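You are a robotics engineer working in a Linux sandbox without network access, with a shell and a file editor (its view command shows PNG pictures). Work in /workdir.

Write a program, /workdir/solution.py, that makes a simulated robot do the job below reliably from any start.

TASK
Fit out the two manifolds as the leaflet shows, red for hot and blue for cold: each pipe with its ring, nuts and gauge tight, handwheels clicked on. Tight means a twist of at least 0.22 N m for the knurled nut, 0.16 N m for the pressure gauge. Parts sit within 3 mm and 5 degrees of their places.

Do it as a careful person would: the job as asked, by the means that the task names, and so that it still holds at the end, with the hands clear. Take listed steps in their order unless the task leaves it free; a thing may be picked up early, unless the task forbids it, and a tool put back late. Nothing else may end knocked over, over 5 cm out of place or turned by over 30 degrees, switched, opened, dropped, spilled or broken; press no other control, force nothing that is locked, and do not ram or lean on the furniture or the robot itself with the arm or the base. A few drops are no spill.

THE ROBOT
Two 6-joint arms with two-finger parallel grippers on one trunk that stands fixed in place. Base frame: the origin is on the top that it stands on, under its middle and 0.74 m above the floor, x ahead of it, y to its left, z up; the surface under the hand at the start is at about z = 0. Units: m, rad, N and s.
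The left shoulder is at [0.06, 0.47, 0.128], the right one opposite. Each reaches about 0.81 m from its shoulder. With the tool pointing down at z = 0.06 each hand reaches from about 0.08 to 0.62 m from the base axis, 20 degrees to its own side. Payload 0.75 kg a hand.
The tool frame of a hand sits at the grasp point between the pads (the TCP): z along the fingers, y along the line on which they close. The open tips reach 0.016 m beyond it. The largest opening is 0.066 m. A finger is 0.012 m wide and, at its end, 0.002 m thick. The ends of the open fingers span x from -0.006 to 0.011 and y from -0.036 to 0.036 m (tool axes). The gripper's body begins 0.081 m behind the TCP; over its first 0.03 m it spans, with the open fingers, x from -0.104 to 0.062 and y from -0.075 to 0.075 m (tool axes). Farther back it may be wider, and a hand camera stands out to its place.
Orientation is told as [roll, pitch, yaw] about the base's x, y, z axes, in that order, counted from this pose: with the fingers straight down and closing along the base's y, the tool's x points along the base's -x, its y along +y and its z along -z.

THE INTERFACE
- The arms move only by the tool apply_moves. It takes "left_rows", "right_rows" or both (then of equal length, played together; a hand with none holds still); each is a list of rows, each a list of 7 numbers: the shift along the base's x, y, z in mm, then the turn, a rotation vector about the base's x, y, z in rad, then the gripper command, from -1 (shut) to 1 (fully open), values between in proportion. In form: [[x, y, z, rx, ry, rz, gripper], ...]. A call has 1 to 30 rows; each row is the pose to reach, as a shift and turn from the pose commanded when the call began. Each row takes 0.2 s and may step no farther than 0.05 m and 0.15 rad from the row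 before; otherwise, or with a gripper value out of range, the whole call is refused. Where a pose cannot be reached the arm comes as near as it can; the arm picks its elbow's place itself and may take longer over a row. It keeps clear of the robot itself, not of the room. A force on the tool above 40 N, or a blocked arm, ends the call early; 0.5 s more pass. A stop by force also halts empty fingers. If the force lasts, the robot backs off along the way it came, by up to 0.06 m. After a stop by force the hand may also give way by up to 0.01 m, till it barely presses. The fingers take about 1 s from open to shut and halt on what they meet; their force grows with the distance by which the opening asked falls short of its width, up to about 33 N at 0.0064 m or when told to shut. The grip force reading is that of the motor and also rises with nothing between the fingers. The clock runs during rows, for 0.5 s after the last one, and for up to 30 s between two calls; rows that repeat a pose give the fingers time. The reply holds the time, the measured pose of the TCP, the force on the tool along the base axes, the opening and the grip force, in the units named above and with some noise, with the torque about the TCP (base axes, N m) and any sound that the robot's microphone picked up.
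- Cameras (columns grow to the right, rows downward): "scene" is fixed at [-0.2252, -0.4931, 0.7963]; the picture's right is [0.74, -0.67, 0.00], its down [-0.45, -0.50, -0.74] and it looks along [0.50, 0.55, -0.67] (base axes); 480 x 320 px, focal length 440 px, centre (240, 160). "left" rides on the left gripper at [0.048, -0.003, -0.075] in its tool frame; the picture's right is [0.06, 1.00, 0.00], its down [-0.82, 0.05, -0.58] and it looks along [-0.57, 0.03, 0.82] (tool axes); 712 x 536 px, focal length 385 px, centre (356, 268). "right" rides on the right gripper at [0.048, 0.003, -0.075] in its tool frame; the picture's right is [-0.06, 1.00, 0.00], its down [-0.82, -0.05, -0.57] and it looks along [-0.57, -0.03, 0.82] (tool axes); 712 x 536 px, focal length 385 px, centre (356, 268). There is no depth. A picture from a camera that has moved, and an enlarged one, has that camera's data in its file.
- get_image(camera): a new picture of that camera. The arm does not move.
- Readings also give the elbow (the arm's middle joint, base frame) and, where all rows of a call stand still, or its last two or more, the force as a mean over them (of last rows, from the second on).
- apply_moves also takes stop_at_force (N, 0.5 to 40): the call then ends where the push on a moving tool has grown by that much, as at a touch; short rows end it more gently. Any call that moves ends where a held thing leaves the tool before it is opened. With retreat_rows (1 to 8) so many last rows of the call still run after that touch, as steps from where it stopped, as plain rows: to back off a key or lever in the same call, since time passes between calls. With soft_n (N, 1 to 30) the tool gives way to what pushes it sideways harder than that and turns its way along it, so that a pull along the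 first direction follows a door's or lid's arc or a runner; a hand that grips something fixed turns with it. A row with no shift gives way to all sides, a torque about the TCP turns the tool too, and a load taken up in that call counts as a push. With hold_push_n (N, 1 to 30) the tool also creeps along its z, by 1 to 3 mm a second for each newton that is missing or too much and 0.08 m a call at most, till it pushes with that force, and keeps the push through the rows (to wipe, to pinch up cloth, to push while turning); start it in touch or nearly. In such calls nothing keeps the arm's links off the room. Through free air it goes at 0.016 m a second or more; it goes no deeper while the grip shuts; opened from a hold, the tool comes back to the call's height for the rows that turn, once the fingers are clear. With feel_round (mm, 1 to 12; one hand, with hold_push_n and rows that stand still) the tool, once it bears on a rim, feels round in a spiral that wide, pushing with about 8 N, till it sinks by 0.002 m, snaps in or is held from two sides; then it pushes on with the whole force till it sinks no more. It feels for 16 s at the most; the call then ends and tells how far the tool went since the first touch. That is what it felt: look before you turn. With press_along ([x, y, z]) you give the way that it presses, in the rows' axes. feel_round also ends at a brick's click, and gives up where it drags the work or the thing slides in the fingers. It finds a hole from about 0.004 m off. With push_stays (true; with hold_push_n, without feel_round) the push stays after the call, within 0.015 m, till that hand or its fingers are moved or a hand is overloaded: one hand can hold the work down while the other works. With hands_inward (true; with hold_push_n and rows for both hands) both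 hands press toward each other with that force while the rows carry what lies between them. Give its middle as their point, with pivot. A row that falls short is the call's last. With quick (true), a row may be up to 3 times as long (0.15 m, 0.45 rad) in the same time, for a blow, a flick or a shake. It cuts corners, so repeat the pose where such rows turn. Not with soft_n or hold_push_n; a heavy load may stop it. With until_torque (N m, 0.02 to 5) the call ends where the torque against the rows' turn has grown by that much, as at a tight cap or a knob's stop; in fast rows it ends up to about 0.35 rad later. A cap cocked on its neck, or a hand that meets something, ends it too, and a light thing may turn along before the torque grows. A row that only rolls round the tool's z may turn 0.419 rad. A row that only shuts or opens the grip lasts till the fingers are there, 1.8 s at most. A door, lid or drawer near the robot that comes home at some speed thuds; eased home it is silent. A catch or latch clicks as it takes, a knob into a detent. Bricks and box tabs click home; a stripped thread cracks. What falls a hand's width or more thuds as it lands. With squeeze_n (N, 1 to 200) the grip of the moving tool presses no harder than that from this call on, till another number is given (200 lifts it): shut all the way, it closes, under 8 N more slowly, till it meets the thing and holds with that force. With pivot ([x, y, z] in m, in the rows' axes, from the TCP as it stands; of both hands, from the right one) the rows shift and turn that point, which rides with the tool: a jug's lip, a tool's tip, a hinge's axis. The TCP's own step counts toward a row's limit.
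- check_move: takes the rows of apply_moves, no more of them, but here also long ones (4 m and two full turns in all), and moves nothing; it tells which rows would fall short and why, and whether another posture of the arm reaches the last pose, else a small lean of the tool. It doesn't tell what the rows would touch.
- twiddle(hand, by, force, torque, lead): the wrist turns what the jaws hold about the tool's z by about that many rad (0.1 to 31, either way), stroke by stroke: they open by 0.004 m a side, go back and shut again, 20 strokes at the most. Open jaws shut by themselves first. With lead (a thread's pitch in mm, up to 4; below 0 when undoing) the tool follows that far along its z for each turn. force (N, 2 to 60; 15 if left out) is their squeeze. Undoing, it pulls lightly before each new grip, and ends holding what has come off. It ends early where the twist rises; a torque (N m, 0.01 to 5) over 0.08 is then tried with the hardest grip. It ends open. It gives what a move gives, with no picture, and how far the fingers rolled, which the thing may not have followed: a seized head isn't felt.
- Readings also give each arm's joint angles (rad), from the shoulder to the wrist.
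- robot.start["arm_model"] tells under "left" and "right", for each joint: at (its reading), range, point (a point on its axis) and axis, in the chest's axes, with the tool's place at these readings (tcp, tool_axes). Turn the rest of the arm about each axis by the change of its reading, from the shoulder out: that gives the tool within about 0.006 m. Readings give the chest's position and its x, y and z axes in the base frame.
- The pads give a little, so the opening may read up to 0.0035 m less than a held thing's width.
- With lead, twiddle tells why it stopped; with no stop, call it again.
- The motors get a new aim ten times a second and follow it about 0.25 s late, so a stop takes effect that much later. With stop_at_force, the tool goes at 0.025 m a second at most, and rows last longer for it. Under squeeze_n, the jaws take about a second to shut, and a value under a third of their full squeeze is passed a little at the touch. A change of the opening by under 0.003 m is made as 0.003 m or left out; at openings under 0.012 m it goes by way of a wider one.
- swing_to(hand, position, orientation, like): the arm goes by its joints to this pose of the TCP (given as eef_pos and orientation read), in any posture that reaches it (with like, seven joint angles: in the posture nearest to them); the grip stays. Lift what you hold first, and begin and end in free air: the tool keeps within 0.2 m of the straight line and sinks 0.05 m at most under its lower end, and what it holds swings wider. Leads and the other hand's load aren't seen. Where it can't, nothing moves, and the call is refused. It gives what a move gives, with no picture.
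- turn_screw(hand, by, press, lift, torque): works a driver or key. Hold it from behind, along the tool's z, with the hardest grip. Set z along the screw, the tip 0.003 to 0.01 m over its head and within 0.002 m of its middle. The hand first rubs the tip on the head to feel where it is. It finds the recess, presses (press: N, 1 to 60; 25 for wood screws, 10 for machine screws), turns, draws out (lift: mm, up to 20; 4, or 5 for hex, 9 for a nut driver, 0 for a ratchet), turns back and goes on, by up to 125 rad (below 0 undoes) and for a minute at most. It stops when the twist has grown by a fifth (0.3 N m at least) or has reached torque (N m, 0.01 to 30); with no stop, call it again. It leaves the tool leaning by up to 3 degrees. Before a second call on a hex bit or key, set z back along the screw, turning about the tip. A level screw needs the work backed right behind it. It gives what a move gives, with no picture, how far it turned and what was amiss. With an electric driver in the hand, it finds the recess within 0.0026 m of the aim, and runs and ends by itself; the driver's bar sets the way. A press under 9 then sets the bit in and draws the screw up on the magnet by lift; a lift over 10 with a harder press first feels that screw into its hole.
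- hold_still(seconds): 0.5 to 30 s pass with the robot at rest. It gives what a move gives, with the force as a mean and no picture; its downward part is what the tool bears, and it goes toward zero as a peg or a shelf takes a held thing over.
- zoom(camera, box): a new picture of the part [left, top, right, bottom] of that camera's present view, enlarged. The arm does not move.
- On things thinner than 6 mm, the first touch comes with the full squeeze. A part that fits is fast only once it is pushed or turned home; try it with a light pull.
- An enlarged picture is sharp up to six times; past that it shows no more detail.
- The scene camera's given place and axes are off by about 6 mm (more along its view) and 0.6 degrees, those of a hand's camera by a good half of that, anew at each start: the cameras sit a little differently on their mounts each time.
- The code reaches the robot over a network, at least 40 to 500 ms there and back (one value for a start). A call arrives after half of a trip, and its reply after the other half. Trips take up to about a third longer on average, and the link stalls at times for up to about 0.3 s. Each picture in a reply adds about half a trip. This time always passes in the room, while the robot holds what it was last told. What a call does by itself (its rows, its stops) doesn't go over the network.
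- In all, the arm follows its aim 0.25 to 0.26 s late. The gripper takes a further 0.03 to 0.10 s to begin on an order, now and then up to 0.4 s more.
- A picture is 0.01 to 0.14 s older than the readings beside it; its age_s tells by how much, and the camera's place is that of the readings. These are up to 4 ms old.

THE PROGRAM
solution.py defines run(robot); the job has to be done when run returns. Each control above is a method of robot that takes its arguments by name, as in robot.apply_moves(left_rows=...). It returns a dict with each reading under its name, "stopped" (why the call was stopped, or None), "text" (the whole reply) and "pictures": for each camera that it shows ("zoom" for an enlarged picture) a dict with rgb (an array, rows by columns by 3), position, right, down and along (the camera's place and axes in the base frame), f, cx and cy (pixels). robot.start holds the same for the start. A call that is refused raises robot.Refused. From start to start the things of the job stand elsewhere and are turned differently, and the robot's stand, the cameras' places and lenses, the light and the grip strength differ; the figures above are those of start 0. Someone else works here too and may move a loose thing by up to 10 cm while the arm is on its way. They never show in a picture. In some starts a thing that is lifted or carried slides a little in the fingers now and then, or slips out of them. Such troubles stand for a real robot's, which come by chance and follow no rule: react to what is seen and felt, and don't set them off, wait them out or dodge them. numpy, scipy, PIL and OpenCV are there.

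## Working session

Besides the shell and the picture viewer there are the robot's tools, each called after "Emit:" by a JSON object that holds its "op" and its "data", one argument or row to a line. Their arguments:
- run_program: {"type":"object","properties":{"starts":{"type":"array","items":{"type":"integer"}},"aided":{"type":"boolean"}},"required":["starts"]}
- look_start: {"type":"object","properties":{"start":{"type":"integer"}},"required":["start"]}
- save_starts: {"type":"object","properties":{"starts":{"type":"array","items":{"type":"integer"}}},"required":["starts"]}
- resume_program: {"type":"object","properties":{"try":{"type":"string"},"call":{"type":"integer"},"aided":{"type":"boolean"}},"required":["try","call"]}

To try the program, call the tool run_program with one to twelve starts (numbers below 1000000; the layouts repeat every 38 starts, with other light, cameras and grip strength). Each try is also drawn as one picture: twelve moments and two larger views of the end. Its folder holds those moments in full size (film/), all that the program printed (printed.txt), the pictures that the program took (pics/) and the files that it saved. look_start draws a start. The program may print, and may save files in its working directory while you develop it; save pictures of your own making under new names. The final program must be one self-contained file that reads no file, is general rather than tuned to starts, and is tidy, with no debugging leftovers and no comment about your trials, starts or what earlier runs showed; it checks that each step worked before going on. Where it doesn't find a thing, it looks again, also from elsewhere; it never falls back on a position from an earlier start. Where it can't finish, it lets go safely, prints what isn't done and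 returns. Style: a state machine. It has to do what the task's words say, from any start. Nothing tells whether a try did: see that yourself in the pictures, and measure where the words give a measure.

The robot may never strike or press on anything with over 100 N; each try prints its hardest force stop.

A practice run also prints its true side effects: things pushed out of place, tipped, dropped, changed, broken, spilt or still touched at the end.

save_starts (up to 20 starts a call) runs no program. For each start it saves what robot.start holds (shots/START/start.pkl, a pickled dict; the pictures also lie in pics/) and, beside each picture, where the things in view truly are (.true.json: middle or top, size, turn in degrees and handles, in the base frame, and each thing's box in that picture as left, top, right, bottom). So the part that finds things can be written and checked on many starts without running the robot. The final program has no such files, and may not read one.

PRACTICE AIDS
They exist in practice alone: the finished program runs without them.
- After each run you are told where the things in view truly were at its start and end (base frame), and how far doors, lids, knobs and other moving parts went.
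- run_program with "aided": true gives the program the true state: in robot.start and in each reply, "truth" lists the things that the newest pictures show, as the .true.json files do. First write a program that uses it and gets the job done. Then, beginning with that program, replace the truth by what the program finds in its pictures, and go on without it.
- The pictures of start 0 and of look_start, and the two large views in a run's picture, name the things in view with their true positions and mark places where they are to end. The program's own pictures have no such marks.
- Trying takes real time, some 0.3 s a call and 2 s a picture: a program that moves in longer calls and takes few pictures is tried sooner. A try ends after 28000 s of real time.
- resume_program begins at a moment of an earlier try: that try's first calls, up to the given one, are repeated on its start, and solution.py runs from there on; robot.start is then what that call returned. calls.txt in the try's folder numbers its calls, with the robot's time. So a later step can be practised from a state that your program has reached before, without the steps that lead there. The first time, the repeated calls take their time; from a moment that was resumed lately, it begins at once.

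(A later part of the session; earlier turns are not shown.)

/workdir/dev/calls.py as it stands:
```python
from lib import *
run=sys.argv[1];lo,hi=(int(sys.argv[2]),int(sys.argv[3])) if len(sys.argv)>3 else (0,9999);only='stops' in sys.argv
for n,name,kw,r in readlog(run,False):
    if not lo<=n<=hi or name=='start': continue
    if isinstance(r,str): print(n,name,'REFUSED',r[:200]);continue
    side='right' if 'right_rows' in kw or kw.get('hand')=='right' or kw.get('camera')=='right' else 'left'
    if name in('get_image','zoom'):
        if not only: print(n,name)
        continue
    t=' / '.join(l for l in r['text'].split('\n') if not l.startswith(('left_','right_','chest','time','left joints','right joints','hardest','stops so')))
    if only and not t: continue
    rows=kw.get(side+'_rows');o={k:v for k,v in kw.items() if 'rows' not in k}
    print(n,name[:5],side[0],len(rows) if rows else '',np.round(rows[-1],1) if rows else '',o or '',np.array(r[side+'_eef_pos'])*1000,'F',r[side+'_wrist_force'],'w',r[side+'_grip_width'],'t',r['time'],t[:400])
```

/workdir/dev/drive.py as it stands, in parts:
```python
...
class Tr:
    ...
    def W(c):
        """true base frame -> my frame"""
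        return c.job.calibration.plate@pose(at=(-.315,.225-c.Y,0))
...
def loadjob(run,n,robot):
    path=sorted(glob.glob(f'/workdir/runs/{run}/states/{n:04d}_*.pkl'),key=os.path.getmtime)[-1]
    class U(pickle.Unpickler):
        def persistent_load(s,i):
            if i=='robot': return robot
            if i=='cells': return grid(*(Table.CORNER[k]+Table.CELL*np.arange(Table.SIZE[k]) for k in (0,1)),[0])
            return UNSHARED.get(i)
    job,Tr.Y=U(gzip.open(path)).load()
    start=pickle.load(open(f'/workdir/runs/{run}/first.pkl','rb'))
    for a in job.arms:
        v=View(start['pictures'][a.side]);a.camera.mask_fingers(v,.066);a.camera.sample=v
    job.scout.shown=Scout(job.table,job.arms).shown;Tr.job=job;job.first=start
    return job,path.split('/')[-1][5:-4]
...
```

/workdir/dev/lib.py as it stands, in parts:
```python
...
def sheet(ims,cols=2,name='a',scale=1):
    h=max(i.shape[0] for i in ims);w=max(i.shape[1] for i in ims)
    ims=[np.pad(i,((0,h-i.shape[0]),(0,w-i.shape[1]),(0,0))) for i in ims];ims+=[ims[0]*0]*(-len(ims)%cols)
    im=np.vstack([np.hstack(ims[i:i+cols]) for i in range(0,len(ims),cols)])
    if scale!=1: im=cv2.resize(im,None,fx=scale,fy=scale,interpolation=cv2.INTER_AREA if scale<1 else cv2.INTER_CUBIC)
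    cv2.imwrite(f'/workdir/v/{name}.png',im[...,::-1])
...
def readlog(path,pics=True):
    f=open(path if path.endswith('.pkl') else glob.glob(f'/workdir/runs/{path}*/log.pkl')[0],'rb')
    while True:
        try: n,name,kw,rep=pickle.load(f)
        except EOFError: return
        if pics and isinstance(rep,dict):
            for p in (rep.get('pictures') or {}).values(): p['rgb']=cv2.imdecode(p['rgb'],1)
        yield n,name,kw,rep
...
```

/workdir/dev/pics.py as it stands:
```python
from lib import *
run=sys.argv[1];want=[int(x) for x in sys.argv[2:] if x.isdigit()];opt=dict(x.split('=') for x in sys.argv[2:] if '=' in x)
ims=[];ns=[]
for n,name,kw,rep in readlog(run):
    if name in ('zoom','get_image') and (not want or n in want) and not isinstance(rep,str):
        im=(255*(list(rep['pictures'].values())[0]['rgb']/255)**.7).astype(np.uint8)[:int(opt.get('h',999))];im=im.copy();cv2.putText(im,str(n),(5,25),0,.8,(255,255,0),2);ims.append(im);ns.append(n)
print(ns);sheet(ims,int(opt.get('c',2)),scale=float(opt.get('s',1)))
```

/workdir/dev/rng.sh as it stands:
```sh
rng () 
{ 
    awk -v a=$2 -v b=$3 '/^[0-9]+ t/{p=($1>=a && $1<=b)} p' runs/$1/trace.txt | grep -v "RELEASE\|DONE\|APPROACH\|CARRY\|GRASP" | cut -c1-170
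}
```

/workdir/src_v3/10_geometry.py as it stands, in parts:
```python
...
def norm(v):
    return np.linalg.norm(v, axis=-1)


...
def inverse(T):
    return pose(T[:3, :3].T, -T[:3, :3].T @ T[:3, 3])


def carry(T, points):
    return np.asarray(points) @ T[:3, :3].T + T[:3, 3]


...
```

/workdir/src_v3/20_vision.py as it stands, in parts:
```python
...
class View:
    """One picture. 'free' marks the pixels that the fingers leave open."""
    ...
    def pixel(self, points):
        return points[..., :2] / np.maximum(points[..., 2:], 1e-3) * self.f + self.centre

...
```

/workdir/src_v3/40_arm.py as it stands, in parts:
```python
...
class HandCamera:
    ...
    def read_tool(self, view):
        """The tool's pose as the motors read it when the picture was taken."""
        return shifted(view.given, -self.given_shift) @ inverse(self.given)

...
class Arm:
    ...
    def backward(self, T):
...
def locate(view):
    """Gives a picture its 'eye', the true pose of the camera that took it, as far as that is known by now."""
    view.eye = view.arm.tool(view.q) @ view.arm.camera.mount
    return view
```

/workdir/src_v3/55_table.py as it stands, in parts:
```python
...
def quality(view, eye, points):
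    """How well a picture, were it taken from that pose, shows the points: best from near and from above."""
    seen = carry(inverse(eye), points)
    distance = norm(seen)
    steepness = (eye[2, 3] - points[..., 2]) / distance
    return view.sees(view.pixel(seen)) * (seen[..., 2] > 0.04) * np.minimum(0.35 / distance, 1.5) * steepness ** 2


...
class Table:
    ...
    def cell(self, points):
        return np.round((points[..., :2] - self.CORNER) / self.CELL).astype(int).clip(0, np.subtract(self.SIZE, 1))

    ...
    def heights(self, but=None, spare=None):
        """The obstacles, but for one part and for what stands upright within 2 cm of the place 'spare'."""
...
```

Emit:
{"op": "run_program", "data": {
  "starts": [34,36,27,25,23,11],
  "aided": true
}}

```text
start 34: the program ran to its end; ended at 1021 s after 552 calls; force stops 0; side effects: none; picture: runs/029_start34/film.png
truly, at the start (base frame, m): pipe stub middle [0.265, 0.415, 0.044], turned -90.0 degrees; copper ring middle [0.558, 0.441, 0.005], turned -105.0 degrees; pipe stub middle [0.385, 0.415, 0.044], turned -90.0 degrees; copper ring middle [0.459, 0.257, 0.005], turned 151.0 degrees; pipe stub middle [0.445, 0.415, 0.044], turned -90.0 degrees; copper ring middle [0.184, 0.469, 0.005], turned 8.0 degrees; pipe stub middle [0.325, 0.415, 0.044], turned -90.0 degrees; copper ring middle [0.508, 0.557, 0.005], turned 82.0 degrees; knurled nut middle [0.464, 0.145, 0.013], turned 78.0 degrees; knurled nut middle [0.161, -0.127, 0.013], turned -43.0 degrees; knurled nut middle [0.124, 0.101, 0.013], turned -93.0 degrees; knurled nut middle [0.502, -0.187, 0.013], turned -17.0 degrees; valve handwheel middle [0.376, -0.042, 0.01], turned -115.0 degrees; valve handwheel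 middle [0.297, -0.158, 0.01], turned -149.0 degrees; pressure gauge middle [0.519, 0.244, 0.019], turned 180.0 degrees; subpanel cover middle [0.403, -0.36, 0.016], turned -180.0 degrees
truly, at the end (base frame, m): pipe stub middle [0.361, 0.155, 0.1], turned -120.0 degrees; pipe stub middle [0.361, 0.22, 0.1], turned -135.0 degrees; pipe stub middle [0.269, 0.155, 0.1], turned -135.0 degrees; pipe stub middle [0.269, 0.22, 0.1], turned -135.0 degrees; knurled nut middle [0.269, 0.155, 0.082], turned -154.0 degrees; knurled nut middle [0.361, 0.22, 0.082], turned -66.0 degrees; knurled nut middle [0.361, 0.155, 0.082], turned -38.0 degrees; knurled nut middle [0.269, 0.22, 0.082], turned -9.0 degrees; valve handwheel middle [0.361, 0.29, 0.09], turned -100.0 degrees; valve handwheel middle [0.269, 0.29, 0.09], turned -119.0 degrees; pressure gauge middle [0.269, 0.075, 0.087], turned 159.0 degrees; subpanel cover middle [0.403, -0.36, 0.016], turned -180.0 degrees; cable entry middle [0.225, -0.24, 0.017], turned -90.0 degrees; breaker schedule card middle [0.622, -0.305, 0.059], turned -90.0 degrees; leaflet middle [0.654, -0.63, 0.133], turned -90.0 degrees
t 1020.9 calls 552 left 0 undone 0 102:approach>search|391:carry>set_down

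start 36: the program ran to its end; ended at 1371 s after 692 calls; force stops 0; side effects: none; picture: runs/029_start36/film.png
truly, at the start (base frame, m): pipe stub middle [0.265, 0.315, 0.044], turned -90.0 degrees; pipe stub middle [0.385, 0.315, 0.044], turned -90.0 degrees; copper ring middle [0.458, 0.03, 0.005], turned -65.0 degrees; pipe stub middle [0.445, 0.315, 0.044], turned -90.0 degrees; copper ring middle [0.176, 0.166, 0.005], turned 98.0 degrees; pipe stub middle [0.325, 0.315, 0.044], turned -90.0 degrees; copper ring middle [0.507, 0.14, 0.005], turned -146.0 degrees; knurled nut middle [0.051, -0.093, 0.013], turned 80.0 degrees; knurled nut middle [0.476, -0.025, 0.013], turned -156.0 degrees; knurled nut middle [0.314, -0.163, 0.013], turned -8.0 degrees; knurled nut middle [0.192, -0.244, 0.013], turned -72.0 degrees; valve handwheel middle [0.384, -0.23, 0.01], turned 20.0 degrees; valve handwheel middle [0.397, -0.145, 0.01], turned 54.0 degrees; pressure gauge middle [0.292, -0.136, 0.031], turned -153.0 degrees; leaflet middle [0.654, 0.08, 0.133], turned -90.0 degrees; cable entry middle [0.225, -0.34, 0.017], turned -90.0 degrees
truly, at the end (base frame, m): pipe stub middle [0.361, 0.055, 0.1], turned -120.0 degrees; pipe stub middle [0.361, 0.12, 0.1], turned -120.0 degrees; pipe stub middle [0.269, 0.12, 0.1], turned -136.0 degrees; pipe stub middle [0.269, 0.055, 0.1], turned -119.0 degrees; knurled nut middle [0.269, 0.055, 0.082], turned -94.0 degrees; knurled nut middle [0.361, 0.12, 0.082], turned 92.0 degrees; knurled nut middle [0.269, 0.12, 0.082], turned -1.0 degrees; knurled nut middle [0.361, 0.055, 0.082], turned 85.0 degrees; valve handwheel middle [0.361, 0.19, 0.09], turned -84.0 degrees; valve handwheel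 middle [0.269, 0.19, 0.09], turned 55.0 degrees; pressure gauge middle [0.29, -0.123, 0.019], turned -172.0 degrees; subpanel cover middle [0.403, -0.46, 0.016], turned -180.0 degrees; cable entry middle [0.225, -0.34, 0.017], turned -90.0 degrees; breaker schedule card middle [0.643, -0.404, 0.059], turned -92.0 degrees
Not done: gauge on the cold manifold
t 1371.2 calls 692 left 0 undone 1 207:carry>set_down|359:carry>set_down|427:choose>search|461:carry>set_down|542:carry>set_down|602:choose>search|643:approach>search|647:choose>search|651:choose>search|655:choose>search|659:choose>search|663:choose>search|667:choose>search|671:choose>search|675:choose>search|679:choose>search|683:choose>search|687:choose>search|691:choose>search

start 27: the program ran to its end; ended at 1334 s after 698 calls; force stops 22, the hardest at 68 N; side effects: none; picture: runs/029_start27/film.png
truly, at the start (base frame, m): pipe stub middle [0.265, 0.465, 0.044], turned -90.0 degrees; copper ring middle [0.138, 0.319, 0.005], turned -165.0 degrees; pipe stub middle [0.385, 0.465, 0.044], turned -90.0 degrees; copper ring middle [0.321, 0.42, 0.005], turned -176.0 degrees; pipe stub middle [0.445, 0.465, 0.044], turned -90.0 degrees; pipe stub middle [0.325, 0.465, 0.044], turned -90.0 degrees; copper ring middle [0.461, 0.364, 0.005], turned -76.0 degrees; knurled nut middle [0.3, -0.006, 0.013], turned 123.0 degrees; knurled nut middle [0.499, 0.158, 0.013], turned -28.0 degrees; knurled nut middle [0.481, 0.091, 0.013], turned 3.0 degrees; knurled nut middle [0.577, -0.072, 0.013], turned 49.0 degrees; valve handwheel middle [0.387, -0.047, 0.01], turned -64.0 degrees; valve handwheel middle [0.437, -0.135, 0.01], turned -40.0 degrees; pressure gauge middle [0.221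, 0.104, 0.031], turned 97.0 degrees; subpanel cover middle [0.403, -0.31, 0.016], turned -180.0 degrees; cable entry middle [0.225, -0.26, 0.017], turned -90.0 degrees
truly, at the end (base frame, m): pipe stub middle [0.361, 0.205, 0.1], turned -135.0 degrees; pipe stub middle [0.361, 0.27, 0.1], turned -151.0 degrees; pipe stub middle [0.269, 0.27, 0.1], turned -150.0 degrees; pipe stub middle [0.269, 0.205, 0.1], turned -134.0 degrees; knurled nut middle [0.361, 0.205, 0.082], turned 150.0 degrees; knurled nut middle [0.269, 0.205, 0.082], turned 24.0 degrees; knurled nut middle [0.361, 0.27, 0.082], turned -40.0 degrees; knurled nut middle [0.577, -0.072, 0.013], turned 49.0 degrees; valve handwheel middle [0.361, 0.34, 0.09], turned -62.0 degrees; valve handwheel middle [0.269, 0.34, 0.09], turned -22.0 degrees; pressure gauge middle [0.269, 0.125, 0.087], turned -169.0 degrees; subpanel cover middle [0.403, -0.31, 0.016], turned -180.0 degrees; cable entry middle [0.225, -0.26, 0.017], turned -90.0 degrees; cable entry middle [0.225, -0.19, 0.017], turned -90.0 degrees; leaflet middle [0.654, -0.58, 0.133], turned -90.0 degrees; leaflet middle [0.654, 0.23, 0.133], turned -90.0 degrees
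Not done: ring on the cold manifold
Not done: nut on the cold manifold
t 1334.2 calls 698 left 0 undone 2 180:grasp:: the force on the tool passed its limit a|191:grasp:: the force on the tool passed its limit a|198:grasp:: the force on the tool passed its limit a|210:grasp:something is in the way|218:grasp:: the force on the tool passed its limit a|224:grasp:: the force on the tool passed its limit a|231:grasp:: the force on the tool passed its limit a|238:grasp:: the force on the tool passed its limit a|244:grasp:: the force on the tool passed its limit a|251:grasp:: the force on the tool passed i

start 25: the program ran to its end; ended at 1060 s after 544 calls; force stops 1, the hardest at 40 N; side effects: none; picture: runs/029_start25/film.png
truly, at the start (base frame, m): pipe stub middle [0.265, 0.465, 0.044], turned -90.0 degrees; copper ring middle [0.384, 0.614, 0.005], turned -175.0 degrees; pipe stub middle [0.385, 0.465, 0.044], turned -90.0 degrees; copper ring middle [0.475, 0.256, 0.005], turned -178.0 degrees; pipe stub middle [0.445, 0.465, 0.044], turned -90.0 degrees; copper ring middle [0.483, 0.391, 0.005], turned 26.0 degrees; pipe stub middle [0.325, 0.465, 0.044], turned -90.0 degrees; copper ring middle [0.191, 0.419, 0.005], turned -45.0 degrees; knurled nut middle [0.251, 0.001, 0.013], turned -162.0 degrees; knurled nut middle [0.365, -0.067, 0.013], turned -174.0 degrees; knurled nut middle [0.141, 0.242, 0.013], turned 81.0 degrees; knurled nut middle [0.392, -0.138, 0.013], turned 36.0 degrees; valve handwheel middle [0.342, 0.021, 0.01], turned 161.0 degrees; valve handwheel middle [0.584, 0.024, 0.01], turned -89.0 degrees; pressure gauge middle [0.198, 0.078, 0.019], turned -91.0 degrees; subpanel cover middle [0.403,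 -0.31, 0.016], turned -180.0 degrees
truly, at the end (base frame, m): pipe stub middle [0.361, 0.27, 0.1], turned -150.0 degrees; pipe stub middle [0.361, 0.205, 0.1], turned -136.0 degrees; pipe stub middle [0.268, 0.27, 0.1], turned 150.0 degrees; pipe stub middle [0.269, 0.205, 0.1], turned -134.0 degrees; knurled nut middle [0.361, 0.205, 0.082], turned -140.0 degrees; knurled nut middle [0.269, 0.205, 0.082], turned -150.0 degrees; knurled nut middle [0.361, 0.27, 0.082], turned 103.0 degrees; knurled nut middle [0.269, 0.27, 0.082], turned 7.0 degrees; valve handwheel middle [0.361, 0.34, 0.09], turned -169.0 degrees; valve handwheel middle [0.269, 0.34, 0.09], turned -89.0 degrees; pressure gauge middle [0.269, 0.125, 0.087], turned 155.0 degrees; subpanel cover middle [0.403, -0.31, 0.016], turned -180.0 degrees; leaflet middle [0.64, 0.315, 0.133], turned -87.0 degrees; cable entry middle [0.225, -0.19, 0.017], turned -90.0 degrees; leaflet middle [0.654, -0.58, 0.133], turned -90.0 degrees; breaker schedule card middle [0.622, -0.255, 0.059], turned -90.0 degrees
t 1060.1 calls 544 left 0 undone 0 142:approach>search|381:insert:: the force on the tool passed its limit a

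start 23: the program ran to its end; ended at 1010 s after 601 calls; force stops 0; side effects: none; picture: runs/029_start23/film.png
truly, at the start (base frame, m): pipe stub middle [0.265, 0.465, 0.044], turned -90.0 degrees; copper ring middle [0.191, 0.58, 0.005], turned -59.0 degrees; pipe stub middle [0.385, 0.465, 0.044], turned -90.0 degrees; copper ring middle [0.491, 0.344, 0.005], turned -150.0 degrees; pipe stub middle [0.445, 0.465, 0.044], turned -90.0 degrees; copper ring middle [0.348, 0.577, 0.005], turned 156.0 degrees; pipe stub middle [0.325, 0.465, 0.044], turned -90.0 degrees; copper ring middle [0.185, 0.533, 0.005], turned 80.0 degrees; knurled nut middle [0.43, -0.112, 0.013], turned 92.0 degrees; knurled nut middle [0.32, -0.062, 0.013], turned -153.0 degrees; knurled nut middle [0.183, 0.218, 0.013], turned -40.0 degrees; knurled nut middle [0.161, 0.054, 0.013], turned -134.0 degrees; valve handwheel middle [0.474, 0.104, 0.01], turned 96.0 degrees; valve handwheel middle [0.597, -0.043, 0.01], turned 167.0 degrees; pressure gauge middle [0.447, 0.017, 0.021], turned -9.0 degrees; subpanel cover middle [0.403, -0.31, 0.016], turned -180.0 degrees
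truly, at the end (base frame, m): pipe stub middle [0.361, 0.27, 0.1], turned -150.0 degrees; pipe stub middle [0.361, 0.205, 0.1], turned -134.0 degrees; pipe stub middle [0.269, 0.27, 0.1], turned 165.0 degrees; pipe stub middle [0.269, 0.205, 0.1], turned -135.0 degrees; knurled nut middle [0.269, 0.27, 0.082], turned -30.0 degrees; knurled nut middle [0.361, 0.27, 0.082], turned 169.0 degrees; knurled nut middle [0.269, 0.205, 0.082], turned 25.0 degrees; knurled nut middle [0.361, 0.205, 0.082], turned -7.0 degrees; valve handwheel middle [0.361, 0.34, 0.09], turned 109.0 degrees; valve handwheel middle [0.269, 0.34, 0.09], turned 58.0 degrees; pressure gauge middle [0.269, 0.125, 0.087], turned -21.0 degrees; subpanel cover middle [0.403, -0.31, 0.016], turned -180.0 degrees; cable entry middle [0.225, -0.26, 0.017], turned -90.0 degrees; cable entry middle [0.225, -0.19, 0.017], turned -90.0 degrees; leaflet middle [0.654, -0.58, 0.133], turned -90.0 degrees; leaflet middle [0.636, 0.264, 0.133], turned -86.0 degrees
t 1009.9 calls 601 left 0 undone 0 503:carry>set_down

start 11: the program ran to its end; ended at 1019 s after 603 calls; force stops 0; side effects: none; picture: runs/029_start11/film.png
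truly, at the start (base frame, m): pipe stub middle [0.265, 0.415, 0.044], turned -90.0 degrees; copper ring middle [0.136, 0.366, 0.005], turned 9.0 degrees; pipe stub middle [0.385, 0.415, 0.044], turned -90.0 degrees; copper ring middle [0.441, 0.513, 0.005], turned -140.0 degrees; pipe stub middle [0.445, 0.415, 0.044], turned -90.0 degrees; copper ring middle [0.149, 0.307, 0.005], turned 40.0 degrees; pipe stub middle [0.325, 0.415, 0.044], turned -90.0 degrees; copper ring middle [0.509, 0.469, 0.005], turned -28.0 degrees; knurled nut middle [0.479, 0.233, 0.013], turned -101.0 degrees; knurled nut middle [0.228, -0.089, 0.013], turned 24.0 degrees; knurled nut middle [0.402, -0.071, 0.013], turned 86.0 degrees; knurled nut middle [0.39, -0.194, 0.013], turned -142.0 degrees; valve handwheel middle [0.131, 0.137, 0.01], turned -162.0 degrees; valve handwheel middle [0.468, 0.138, 0.01], turned 156.0 degrees; pressure gauge middle [0.469, 0.003, 0.019], turned 87.0 degrees; subpanel cover middle [0.403, -0.36, 0.016], turned -180.0 degrees
truly, at the end (base frame, m): pipe stub middle [0.361, 0.22, 0.1], turned -135.0 degrees; pipe stub middle [0.36, 0.155, 0.1], turned -120.0 degrees; pipe stub middle [0.269, 0.155, 0.1], turned -134.0 degrees; pipe stub middle [0.269, 0.22, 0.1], turned -127.0 degrees; knurled nut middle [0.361, 0.22, 0.082], turned -92.0 degrees; knurled nut middle [0.361, 0.155, 0.082], turned 76.0 degrees; knurled nut middle [0.269, 0.155, 0.082], turned 138.0 degrees; knurled nut middle [0.269, 0.22, 0.082], turned -142.0 degrees; valve handwheel middle [0.361, 0.29, 0.09], turned -147.0 degrees; valve handwheel middle [0.269, 0.29, 0.09], turned -54.0 degrees; pressure gauge middle [0.269, 0.075, 0.087], turned -172.0 degrees; subpanel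 cover middle [0.403, -0.36, 0.016], turned -180.0 degrees; cable entry middle [0.225, -0.24, 0.017], turned -90.0 degrees; breaker schedule card middle [0.622, -0.305, 0.059], turned -90.0 degrees; leaflet middle [0.654, -0.63, 0.133], turned -90.0 degrees; leaflet middle [0.644, 0.246, 0.133], turned -91.0 degrees
t 1018.5 calls 603 left 0 undone 0 190:aim>carry|275:approach>search|409:carry>set_down
```

```bash
cd /workdir
. dev/rng.sh; rng 029_start27 172 215 | cut -c1-150; echo =====; rng 029_start36 598 652;echo ====; rng 029_start25 365 392; cd dev; python calls.py 029_start27 174 192 | cut -c1-330; python calls.py 029_start25 372 384 | cut -c1-250
```

```text
175 t338 CHECK l 
   examine 177 ring s 0.81 moved [-0.4 1.1 0.1] T-me [0.4 -0.1 0.4] tilt 0
177 t341 CHOOSE l ring on the cold manifold
   left [321.0 422.8 4.5] tilt 0.20 q [-0.1 -0.1 2.5 -0.1 0.6 0.5] crowd 12.0
   examine 179 ring s 0.92 moved [-2.0 -0.9 1.2] T-me [1.3 -0.3 -0.7] tilt 0
   !! HALT 180 stopped in row 5 (left hand): the force on the tool passed its limit at 46 N (the readings are from after the stop); the commanded pose
183 t354 CHOOSE l ring on the cold manifold
   left [319.0 421.9 5.7] tilt 0.40 q [0.1 -0.1 2.5 -0.6 0.6 1.7] crowd 11.3
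   examine 185 ring s 0.73 moved [0.8 -0.2 -0.3] T-me [0.6 -0.2 -0.4] tilt 0
   !! HALT 191 stopped in row 3 (left hand): the force on the tool passed its limit at 46 N (the readings are from after the stop); the commanded pose
194 t372 CHOOSE l ring on the cold manifold
   left [319.9 421.7 5.4] tilt 0.40 q [0.1 -0.2 2.6 -0.7 0.5 -1.7] crowd 11.3
   examine 197 ring s 0.76 moved [-0.0 -0.6 0.6] T-me [0.7 0.4 -1.0] tilt 0
   !! HALT 198 stopped in row 4 (left hand): the force on the tool passed its limit at 40 N (the readings are from after the stop); the commanded pose
201 t387 CHOOSE l ring on the cold manifold
   left [319.8 421.1 6.0] tilt 0.40 q [0.1 -0.1 2.5 -0.6 0.6 1.7] crowd 11.3
   examine 204 ring s 0.74 moved [0.2 0.7 -0.5] T-me [0.5 -0.4 -0.5] tilt 0
   !! HALT 210 something is in the way
212 t409 CHOOSE l ring on the cold manifold
   left [320.0 421.8 5.5] tilt 0.00 q [-0.2 -0.0 2.4 0.0 0.8 -1.0] crowd 13.5
   examine 214 ring s 0.92 moved [-0.4 -0.1 0.0] T-me [0.9 -0.4 -0.5] tilt 0
   !! HALT 218 stopped in row 3 (left hand): the force on the tool passed its limit at 45 N (the readings are from after the stop); the commanded pose
=====
602 t1143 CHOOSE l gauge on the cold manifold
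602 t1143 SEARCH l 
606 t1149 SEARCH l 
610 t1158 SEARCH l 
614 t1168 SEARCH l 
619 t1183 SEARCH r 
623 t1194 SEARCH r 
628 t1209 SEARCH l 
632 t1221 SEARCH l 
   nosight 634 43 0.86
637 t1239 SEARCH r 
   found gauge [605.2 -399.4 21.0] lean 0.9 s 0.54
641 t1253 CHOOSE r gauge on the cold manifold
   right [605.2 -399.4 21.0] tilt 0.06 q [0.1 0.8 1.0 0.0 1.4 -2.2] crowd 3.2
   examine 643 gauge s 0.25 moved [19.1 -12.2 2.2] T-me [-329.1 289.3 -4.2] tilt 180
643 t1261 SEARCH r 
   found gauge [786.8 -515.7 21.0] lean 0.9 s 0.61
647 t1270 CHOOSE r gauge on the cold manifold
647 t1270 SEARCH r 
651 t1279 CHOOSE r gauge on the cold manifold
651 t1279 SEARCH r 
====
367 t725 AIM l 
   hold 369 share 0.86 shift [1.3 0.0 -0.0] turn 0.5 T-me [1.7 -0.6 -1.0] tilt 0
   entry [-0.0 -0.9 0.1] slack [0.1 -0.2 0.0] tilt 0.60 q5 0.6
369 t731 INSERT l 
   !! HALT 381 stopped in row 3 (left hand): the force on the tool passed its limit at 40 N (the readings are from after the stop); the commanded pose is now the measured
384 t754 AIM l 
   hold 386 share 0.81 shift [1.3 -0.0 1.5] turn 0.8 T-me [0.9 0.0 0.0] tilt 1
   entry [-0.1 -0.7 0.2] slack [0.2 -0.4 0.2] tilt 0.59 q5 -0.5
386 t758 INSERT l 
   foot [0.7 -0.7 1.5] F 21.2
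174 apply l 1 [ 1.2 -1.2  9.4 -0.  -0.   0.  -1. ]  [267.2 198.   95.6] F [0.6, -4.7, 3.6] w 0.0208 t 335.7 
175 apply l 1 [0.  0.  0.  0.  0.  0.  0.1]  [267.4 198.1  95.7] F [-0.2, 0.4, -0.8] w 0.0369 t 337.8 
176 apply l 14 [-0.9 19.5 68.6 -0.2 -0.   0.1  1. ]  [266.9 215.2 167.3] F [3.2, -3.6, 5.4] w 0.0658 t 341.4 
177 get_image
178 apply l 20 [  54.3  207.8 -105.5   -0.2   -0.1    0.9    0.1]  [320.5 424.1  64.4] F [5.1, 1.5, 4.2] w 0.0369 t 347.5 
179 get_image
180 apply l 5 [ -0.4  -4.1 -46.9   0.    0.   -0.    0.1]  [321.2 422.4  42.1] F [0.1, 0.7, 5.9] w 0.0364 t 349.8 stopped in row 5 (left hand): the force on the tool passed its limit at 46 N (the readings are from after the stop); the commanded pose is now the measured one
181 apply l 1 [0.  0.  0.  0.  0.  0.  0.1]  [321.2 422.4  42.1] F [-3.2, -0.6, 2.9] w 0.0364 t 350.8 
182 apply l 6 [-0.2  0.  48.7 -0.  -0.  -0.   0.1]  [321.4 423.8  86.5] F [2.7, 1.2, -4.9] w 0.0369 t 352.8 
183 swing l   {'hand': 'left', 'position': [0.3248047046079987, 0.42232125937160514, 0.09391394573252523], 'orientation': [0.0008127675980723892, -0.2331098559000766, -0.49857727003457497], 'like': [0.11, -0.304, 0.0, 2.4, 0.113, 0.857, -0.452]} [321.2 423.4  86.7] F [1.4, 1.7, -4.7] w 0.0369 t 353.9 
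184 apply l 14 [ -6.6   8.9 -27.5  -0.1  -0.1  -0.5   0.1]  [315.1 430.2  63.4] F [1.8, 1.8, 2.5] w 0.0369 t 358.1 
185 get_image
186 apply l 5 [  2.3  -9.5 -47.4   0.    0.   -0.    0.1]  [324.4 419.9  29.1] F [-6.5, 0.0, 27.0] w 0.0358 t 360.7 
187 apply l 2 [-0.1  2.2 -0.3  0.   0.   0.   0.1]  [324.8 419.6  28.7] F [-8.1, -4.3, 29.6] w 0.0358 t 361.9 
188 apply l 2 [-0.   0.  -0.  -0.   0.  -0.   0.1]  [324.8 419.6  28.6] F [-5.9, -5.2, 27.8] w 0.0355 t 363.1 
189 apply l 3 [-1.6  1.3 -1.6  0.  -0.  -0.   0.1]  [324.8 419.6  28.1] F [-12.2, -6.9, 33.7] w 0.0351 t 364.6 
190 apply l 3 [-1.6  1.3 -1.6 -0.   0.   0.   0.1]  [324.7 419.7  28. ] F [1.6, -7.2, 35.2] w 0.0352 t 366.0 
191 apply l 3 [-1.6  1.2 -1.6  0.  -0.  -0.   0.1]  [324.5 419.4  28.1] F [-3.1, -0.9, 0.4] w 0.0363 t 367.7 stopped in row 3 (left hand): the force on the tool passed its limit at 46 N (the readings are from after the stop); the commanded pose is now the measured one
192 apply l 1 [0.  0.  0.  0.  0.  0.  0.1]  [324.4 419.4  28.1] F [-1.7, -0.5, 2.0] w 0.0364 t 368.7 
372 apply l 2 [ 0.6  1.4  6.6 -0.  -0.   0.  -1. ]  [268.2 274.1 143.5] F [9.2, -6.4, 2.7] w 0.0319 t 736.1 
373 apply l 2 [ 3.7 -2.2  2.6 -0.  -0.  -0.  -1. ]  [269.5 273.2 145.9] F [-4.5, 2.5, -5.8] w 0.0319 t 737.4 
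374 apply l 2 [ -5.1   2.  -11.5   0.    0.   -0.   -1. ]  [268.5 274.  143. ] F [-0.2, -0.4, 5.8] w 0.0319 t 738.6 
375 apply l 2 [ 3.8 -2.3 14.5 -0.  -0.   0.  -1. ]  [268.8 274.5 144.9] F [1.7, -0.7, -10.9] w 0.0319 t 739.9 
376 apply l 2 [ -1.3   0.  -10.7   0.    0.    0.   -1. ]  [268.8 273.1 143.5] F [-2.2, 4.8, 1.4] w 0.0319 t 741.2 
377 apply l 3 [-0.6  2.4 -9.5  0.   0.   0.  -1. ]  [268.5 274.1 136.2] F [-0.4, -1.2, 7.9] w 0.0319 t 742.7 
378 apply l 3 [ 0.1  0.2 -8.2 -0.  -0.   0.  -1. ]  [268.7 274.6 128.8] F [-1.2, -1.6, 7.6] w 0.0319 t 744.1 
379 apply l 4 [ -1.   -0.8 -20.3  -0.   -0.   -0.   -1. ]  [269.3 274.3 108.3] F [1.8, 2.1, 6.8] w 0.0319 t 745.8 
380 apply l 3 [  0.4   0.6 -10.9  -0.   -0.    0.   -1. ]  [268.3 274.6  97.7] F [-0.9, -0.7, 6.9] w 0.0319 t 747.3 
381 apply l 3 [ 0.   0.  -7.4 -0.  -0.   0.  -1. ]  [268.7 274.   92.6] F [-1.1, 0.4, -0.6] w 0.0313 t 749.2 stopped in row 3 (left hand): the force on the tool passed its limit at 40 N (the readings are from after the stop); the commanded pose is no
382 apply l 1 [ 0.  0.  0.  0.  0.  0. -1.]  [268.7 274.   92.7] F [-0.7, -0.4, -2.0] w 0.0313 t 750.4 
383 apply l 6 [-0.4  0.7 48.1  0.  -0.   0.  -1. ]  [267.5 274.9 138.2] F [-4.4, 2.5, -7.9] w 0.0313 t 752.4 
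384 swing l   {'hand': 'left', 'position': [0.26991563319530004, 0.27387749124884897, 0.14596763043128883], 'orientation': [-0.056229960197951956, -0.6062946342348169, -0.9806354546606235], 'like': [0.552, -0.504, 0.0, 2.468, 0.456, 0.714, -0.726]} [
```

```bash
cd /workdir/dev; . ./rng.sh; cd ..; grep -n "found gauge\|found.*wheel" runs/029_start36/trace.txt | head; rng 029_start36 400 432 | cut -c1-150; cd dev; python pics.py 029_start27 179 185 c=2 h=380 s=.8; cp ../v/a.png ../v/b.png; python - <<'E'
from lib import *
prev=None
for n,name,kw,rep in readlog('029_start36',False):
    for t in (rep.get('truth') or []) if isinstance(rep,dict) else []:
        if 'gauge' in t['name']:
            k=(t['centre'],t['tilt'],t['yaw'])
            if k!=prev: print(n,k)
            prev=k
E
```

```text
16:   found red handwheel [388.3 -227.6 9.5] lean 0.0 s 0.91
17:   found blue handwheel [400.3 -144.0 9.5] lean 0.0 s 0.88
318:   found gauge [605.2 -399.4 21.0] lean 0.9 s 0.54
324:   found gauge [786.8 -515.7 21.0] lean 0.9 s 0.61
415 t776 TIGHTEN l 
427 t788 CHOOSE l nut on the cold manifold
427 t788 SEARCH l 
[179, 185]
0 ([0.292, -0.136, 0.031], 130, -153.0)
457 ([0.291, -0.125, 0.029], 148, -167.0)
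461 ([0.291, -0.125, 0.028], 150, -167.0)
462 ([0.29, -0.123, 0.019], 180, -172.0)
```

View /workdir/v/b.png

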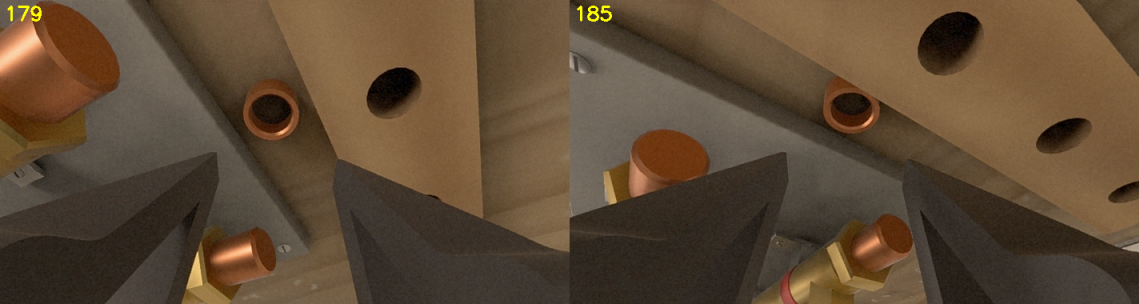

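```bash
cd /workdir/dev; cat terr.py; python - <<'E'
from drive import *
class R: n=0
Tr.robot=R
job,_=loadjob('029_start27',177,R);t=job.table;p=t.loose[[q.kind for q in t.loose].index(RING)]
h=t.heights(but=p);i,j=t.cell(p.at);print(p.at)
print((h[i-14:i+15:2,j-12:j+13]*1000).astype(int))
job,_=loadjob('029_start36',602,R);ims=[];c=carry(Tr.W(),(.29,-.123,.019));c0=carry(Tr.W(),(.292,-.136,.031))
for n,name,kw,rep in readlog('029_start36'):
    if name=='get_image':
        a=job.arms[kw['camera']=='right'];v=View(rep['pictures'][a.side],a.camera.balance);v.arm=a;v.q=a.backward(a.camera.read_tool(v));locate(v)
        q=quality(v,v.eye,c)
        if q>.6 and (n<45 or 445<n<463 or n>600):
            u=v.pixel(carry(inverse(v.eye),c));s=int(.1*v.f/norm(c-v.eye[:3,3]));im=cv2.resize(cv2.getRectSubPix((255*(v.rgb.clip(0,255)/255)**.7).astype(np.uint8),(s,s),tuple(map(float,u))),(220,220),interpolation=cv2.INTER_CUBIC);cv2.putText(im,str(n),(5,20),0,.6,(255,255,0),2);ims.append(im)
sheet(ims[:15],5)
E
```

```text
from drive import *
class R: pass
job,st=loadjob(sys.argv[1],int(sys.argv[2]),R);h=job.table.heights()
im=cv2.applyColorMap((np.clip(h/.15,0,1)*255).astype(np.uint8),cv2.COLORMAP_JET)[...,::-1].copy();im[h==0]=255
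for p in job.table.loose: cv2.circle(im,job.table.cell(p.at)[::-1].tolist(),2,(0,0,0),-1)
sheet([im[::-1,::-1]],1,scale=2)
[0.32 0.42 0.  ]
[[63 63 63 53 53 53  0  0  0  0  0  0  0  0  0  0  0  0  0  0  0  0  0  0  0]
 [63 12 12 12 12  0  0  0  0  0  0  0  0  0  0  0  0  0  0  0  0  0  0  0  0]
 [12 12 12 12 12  0  0  0  0  0  0  0  0  0  0  0  0  0  0  0  0  0  0  0  0]
 [12 12 12 12 12  0  0  0  0  0  0  0  0  0  0  0  0  0  0  0  0  0  0  0  0]
 [12 12 12 12 12  0  0  0  0  0  0  0  0  0  0  0  0  0  0  0  0  0  0  0  0]
 [12 12 12 12 12  0  0  0  0  0  0  0  0  0  0  0  0  0  0  0  0  0  0  0  0]
 [12 12 12 12 12  0  0  0  0  0  0  0  0  0  0  0  0  0  0  0  0  0  0  0  0]
 [12 12 12 12 12  0  0  0  0  0  0  0  0  0  0  0  0  0  0  0  0  0  0  0  0]
 [12 12 12 12 12  0  0  0  0  0  0  0  0  0  0  0  0  0  0  0  0  0  0  0  0]
 [12 12 12 12 12  0  0  0  0  0  0  0  0  0  0  0  0  0  0  0  0  0  0  0  0]
 [12 12 12 12 12  0  0  0  0  0  0  0  0  0  0  0  0  0  0 30 30  0  0  0  0]
 [63 63 12 12 12  0  0  0  0  0  0  0  0 30 30 30 30 30 30 30 30 30 30 30 30]
 [63 63 63 63 53 53 53 53  0  0 30 30 30 30 30 30 30 30 30 30 30 30 30 30 30]
 [63 63 63 63 53 53 53 53 53 30 30 30 30 30 30 30 30 30 30 30 30 30 30 30 30]
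 [63 63 63 63 53 53 53 53 53  0 30 30 30 30 30 30 30 30 30 30 30 30 30 30 30]]
```

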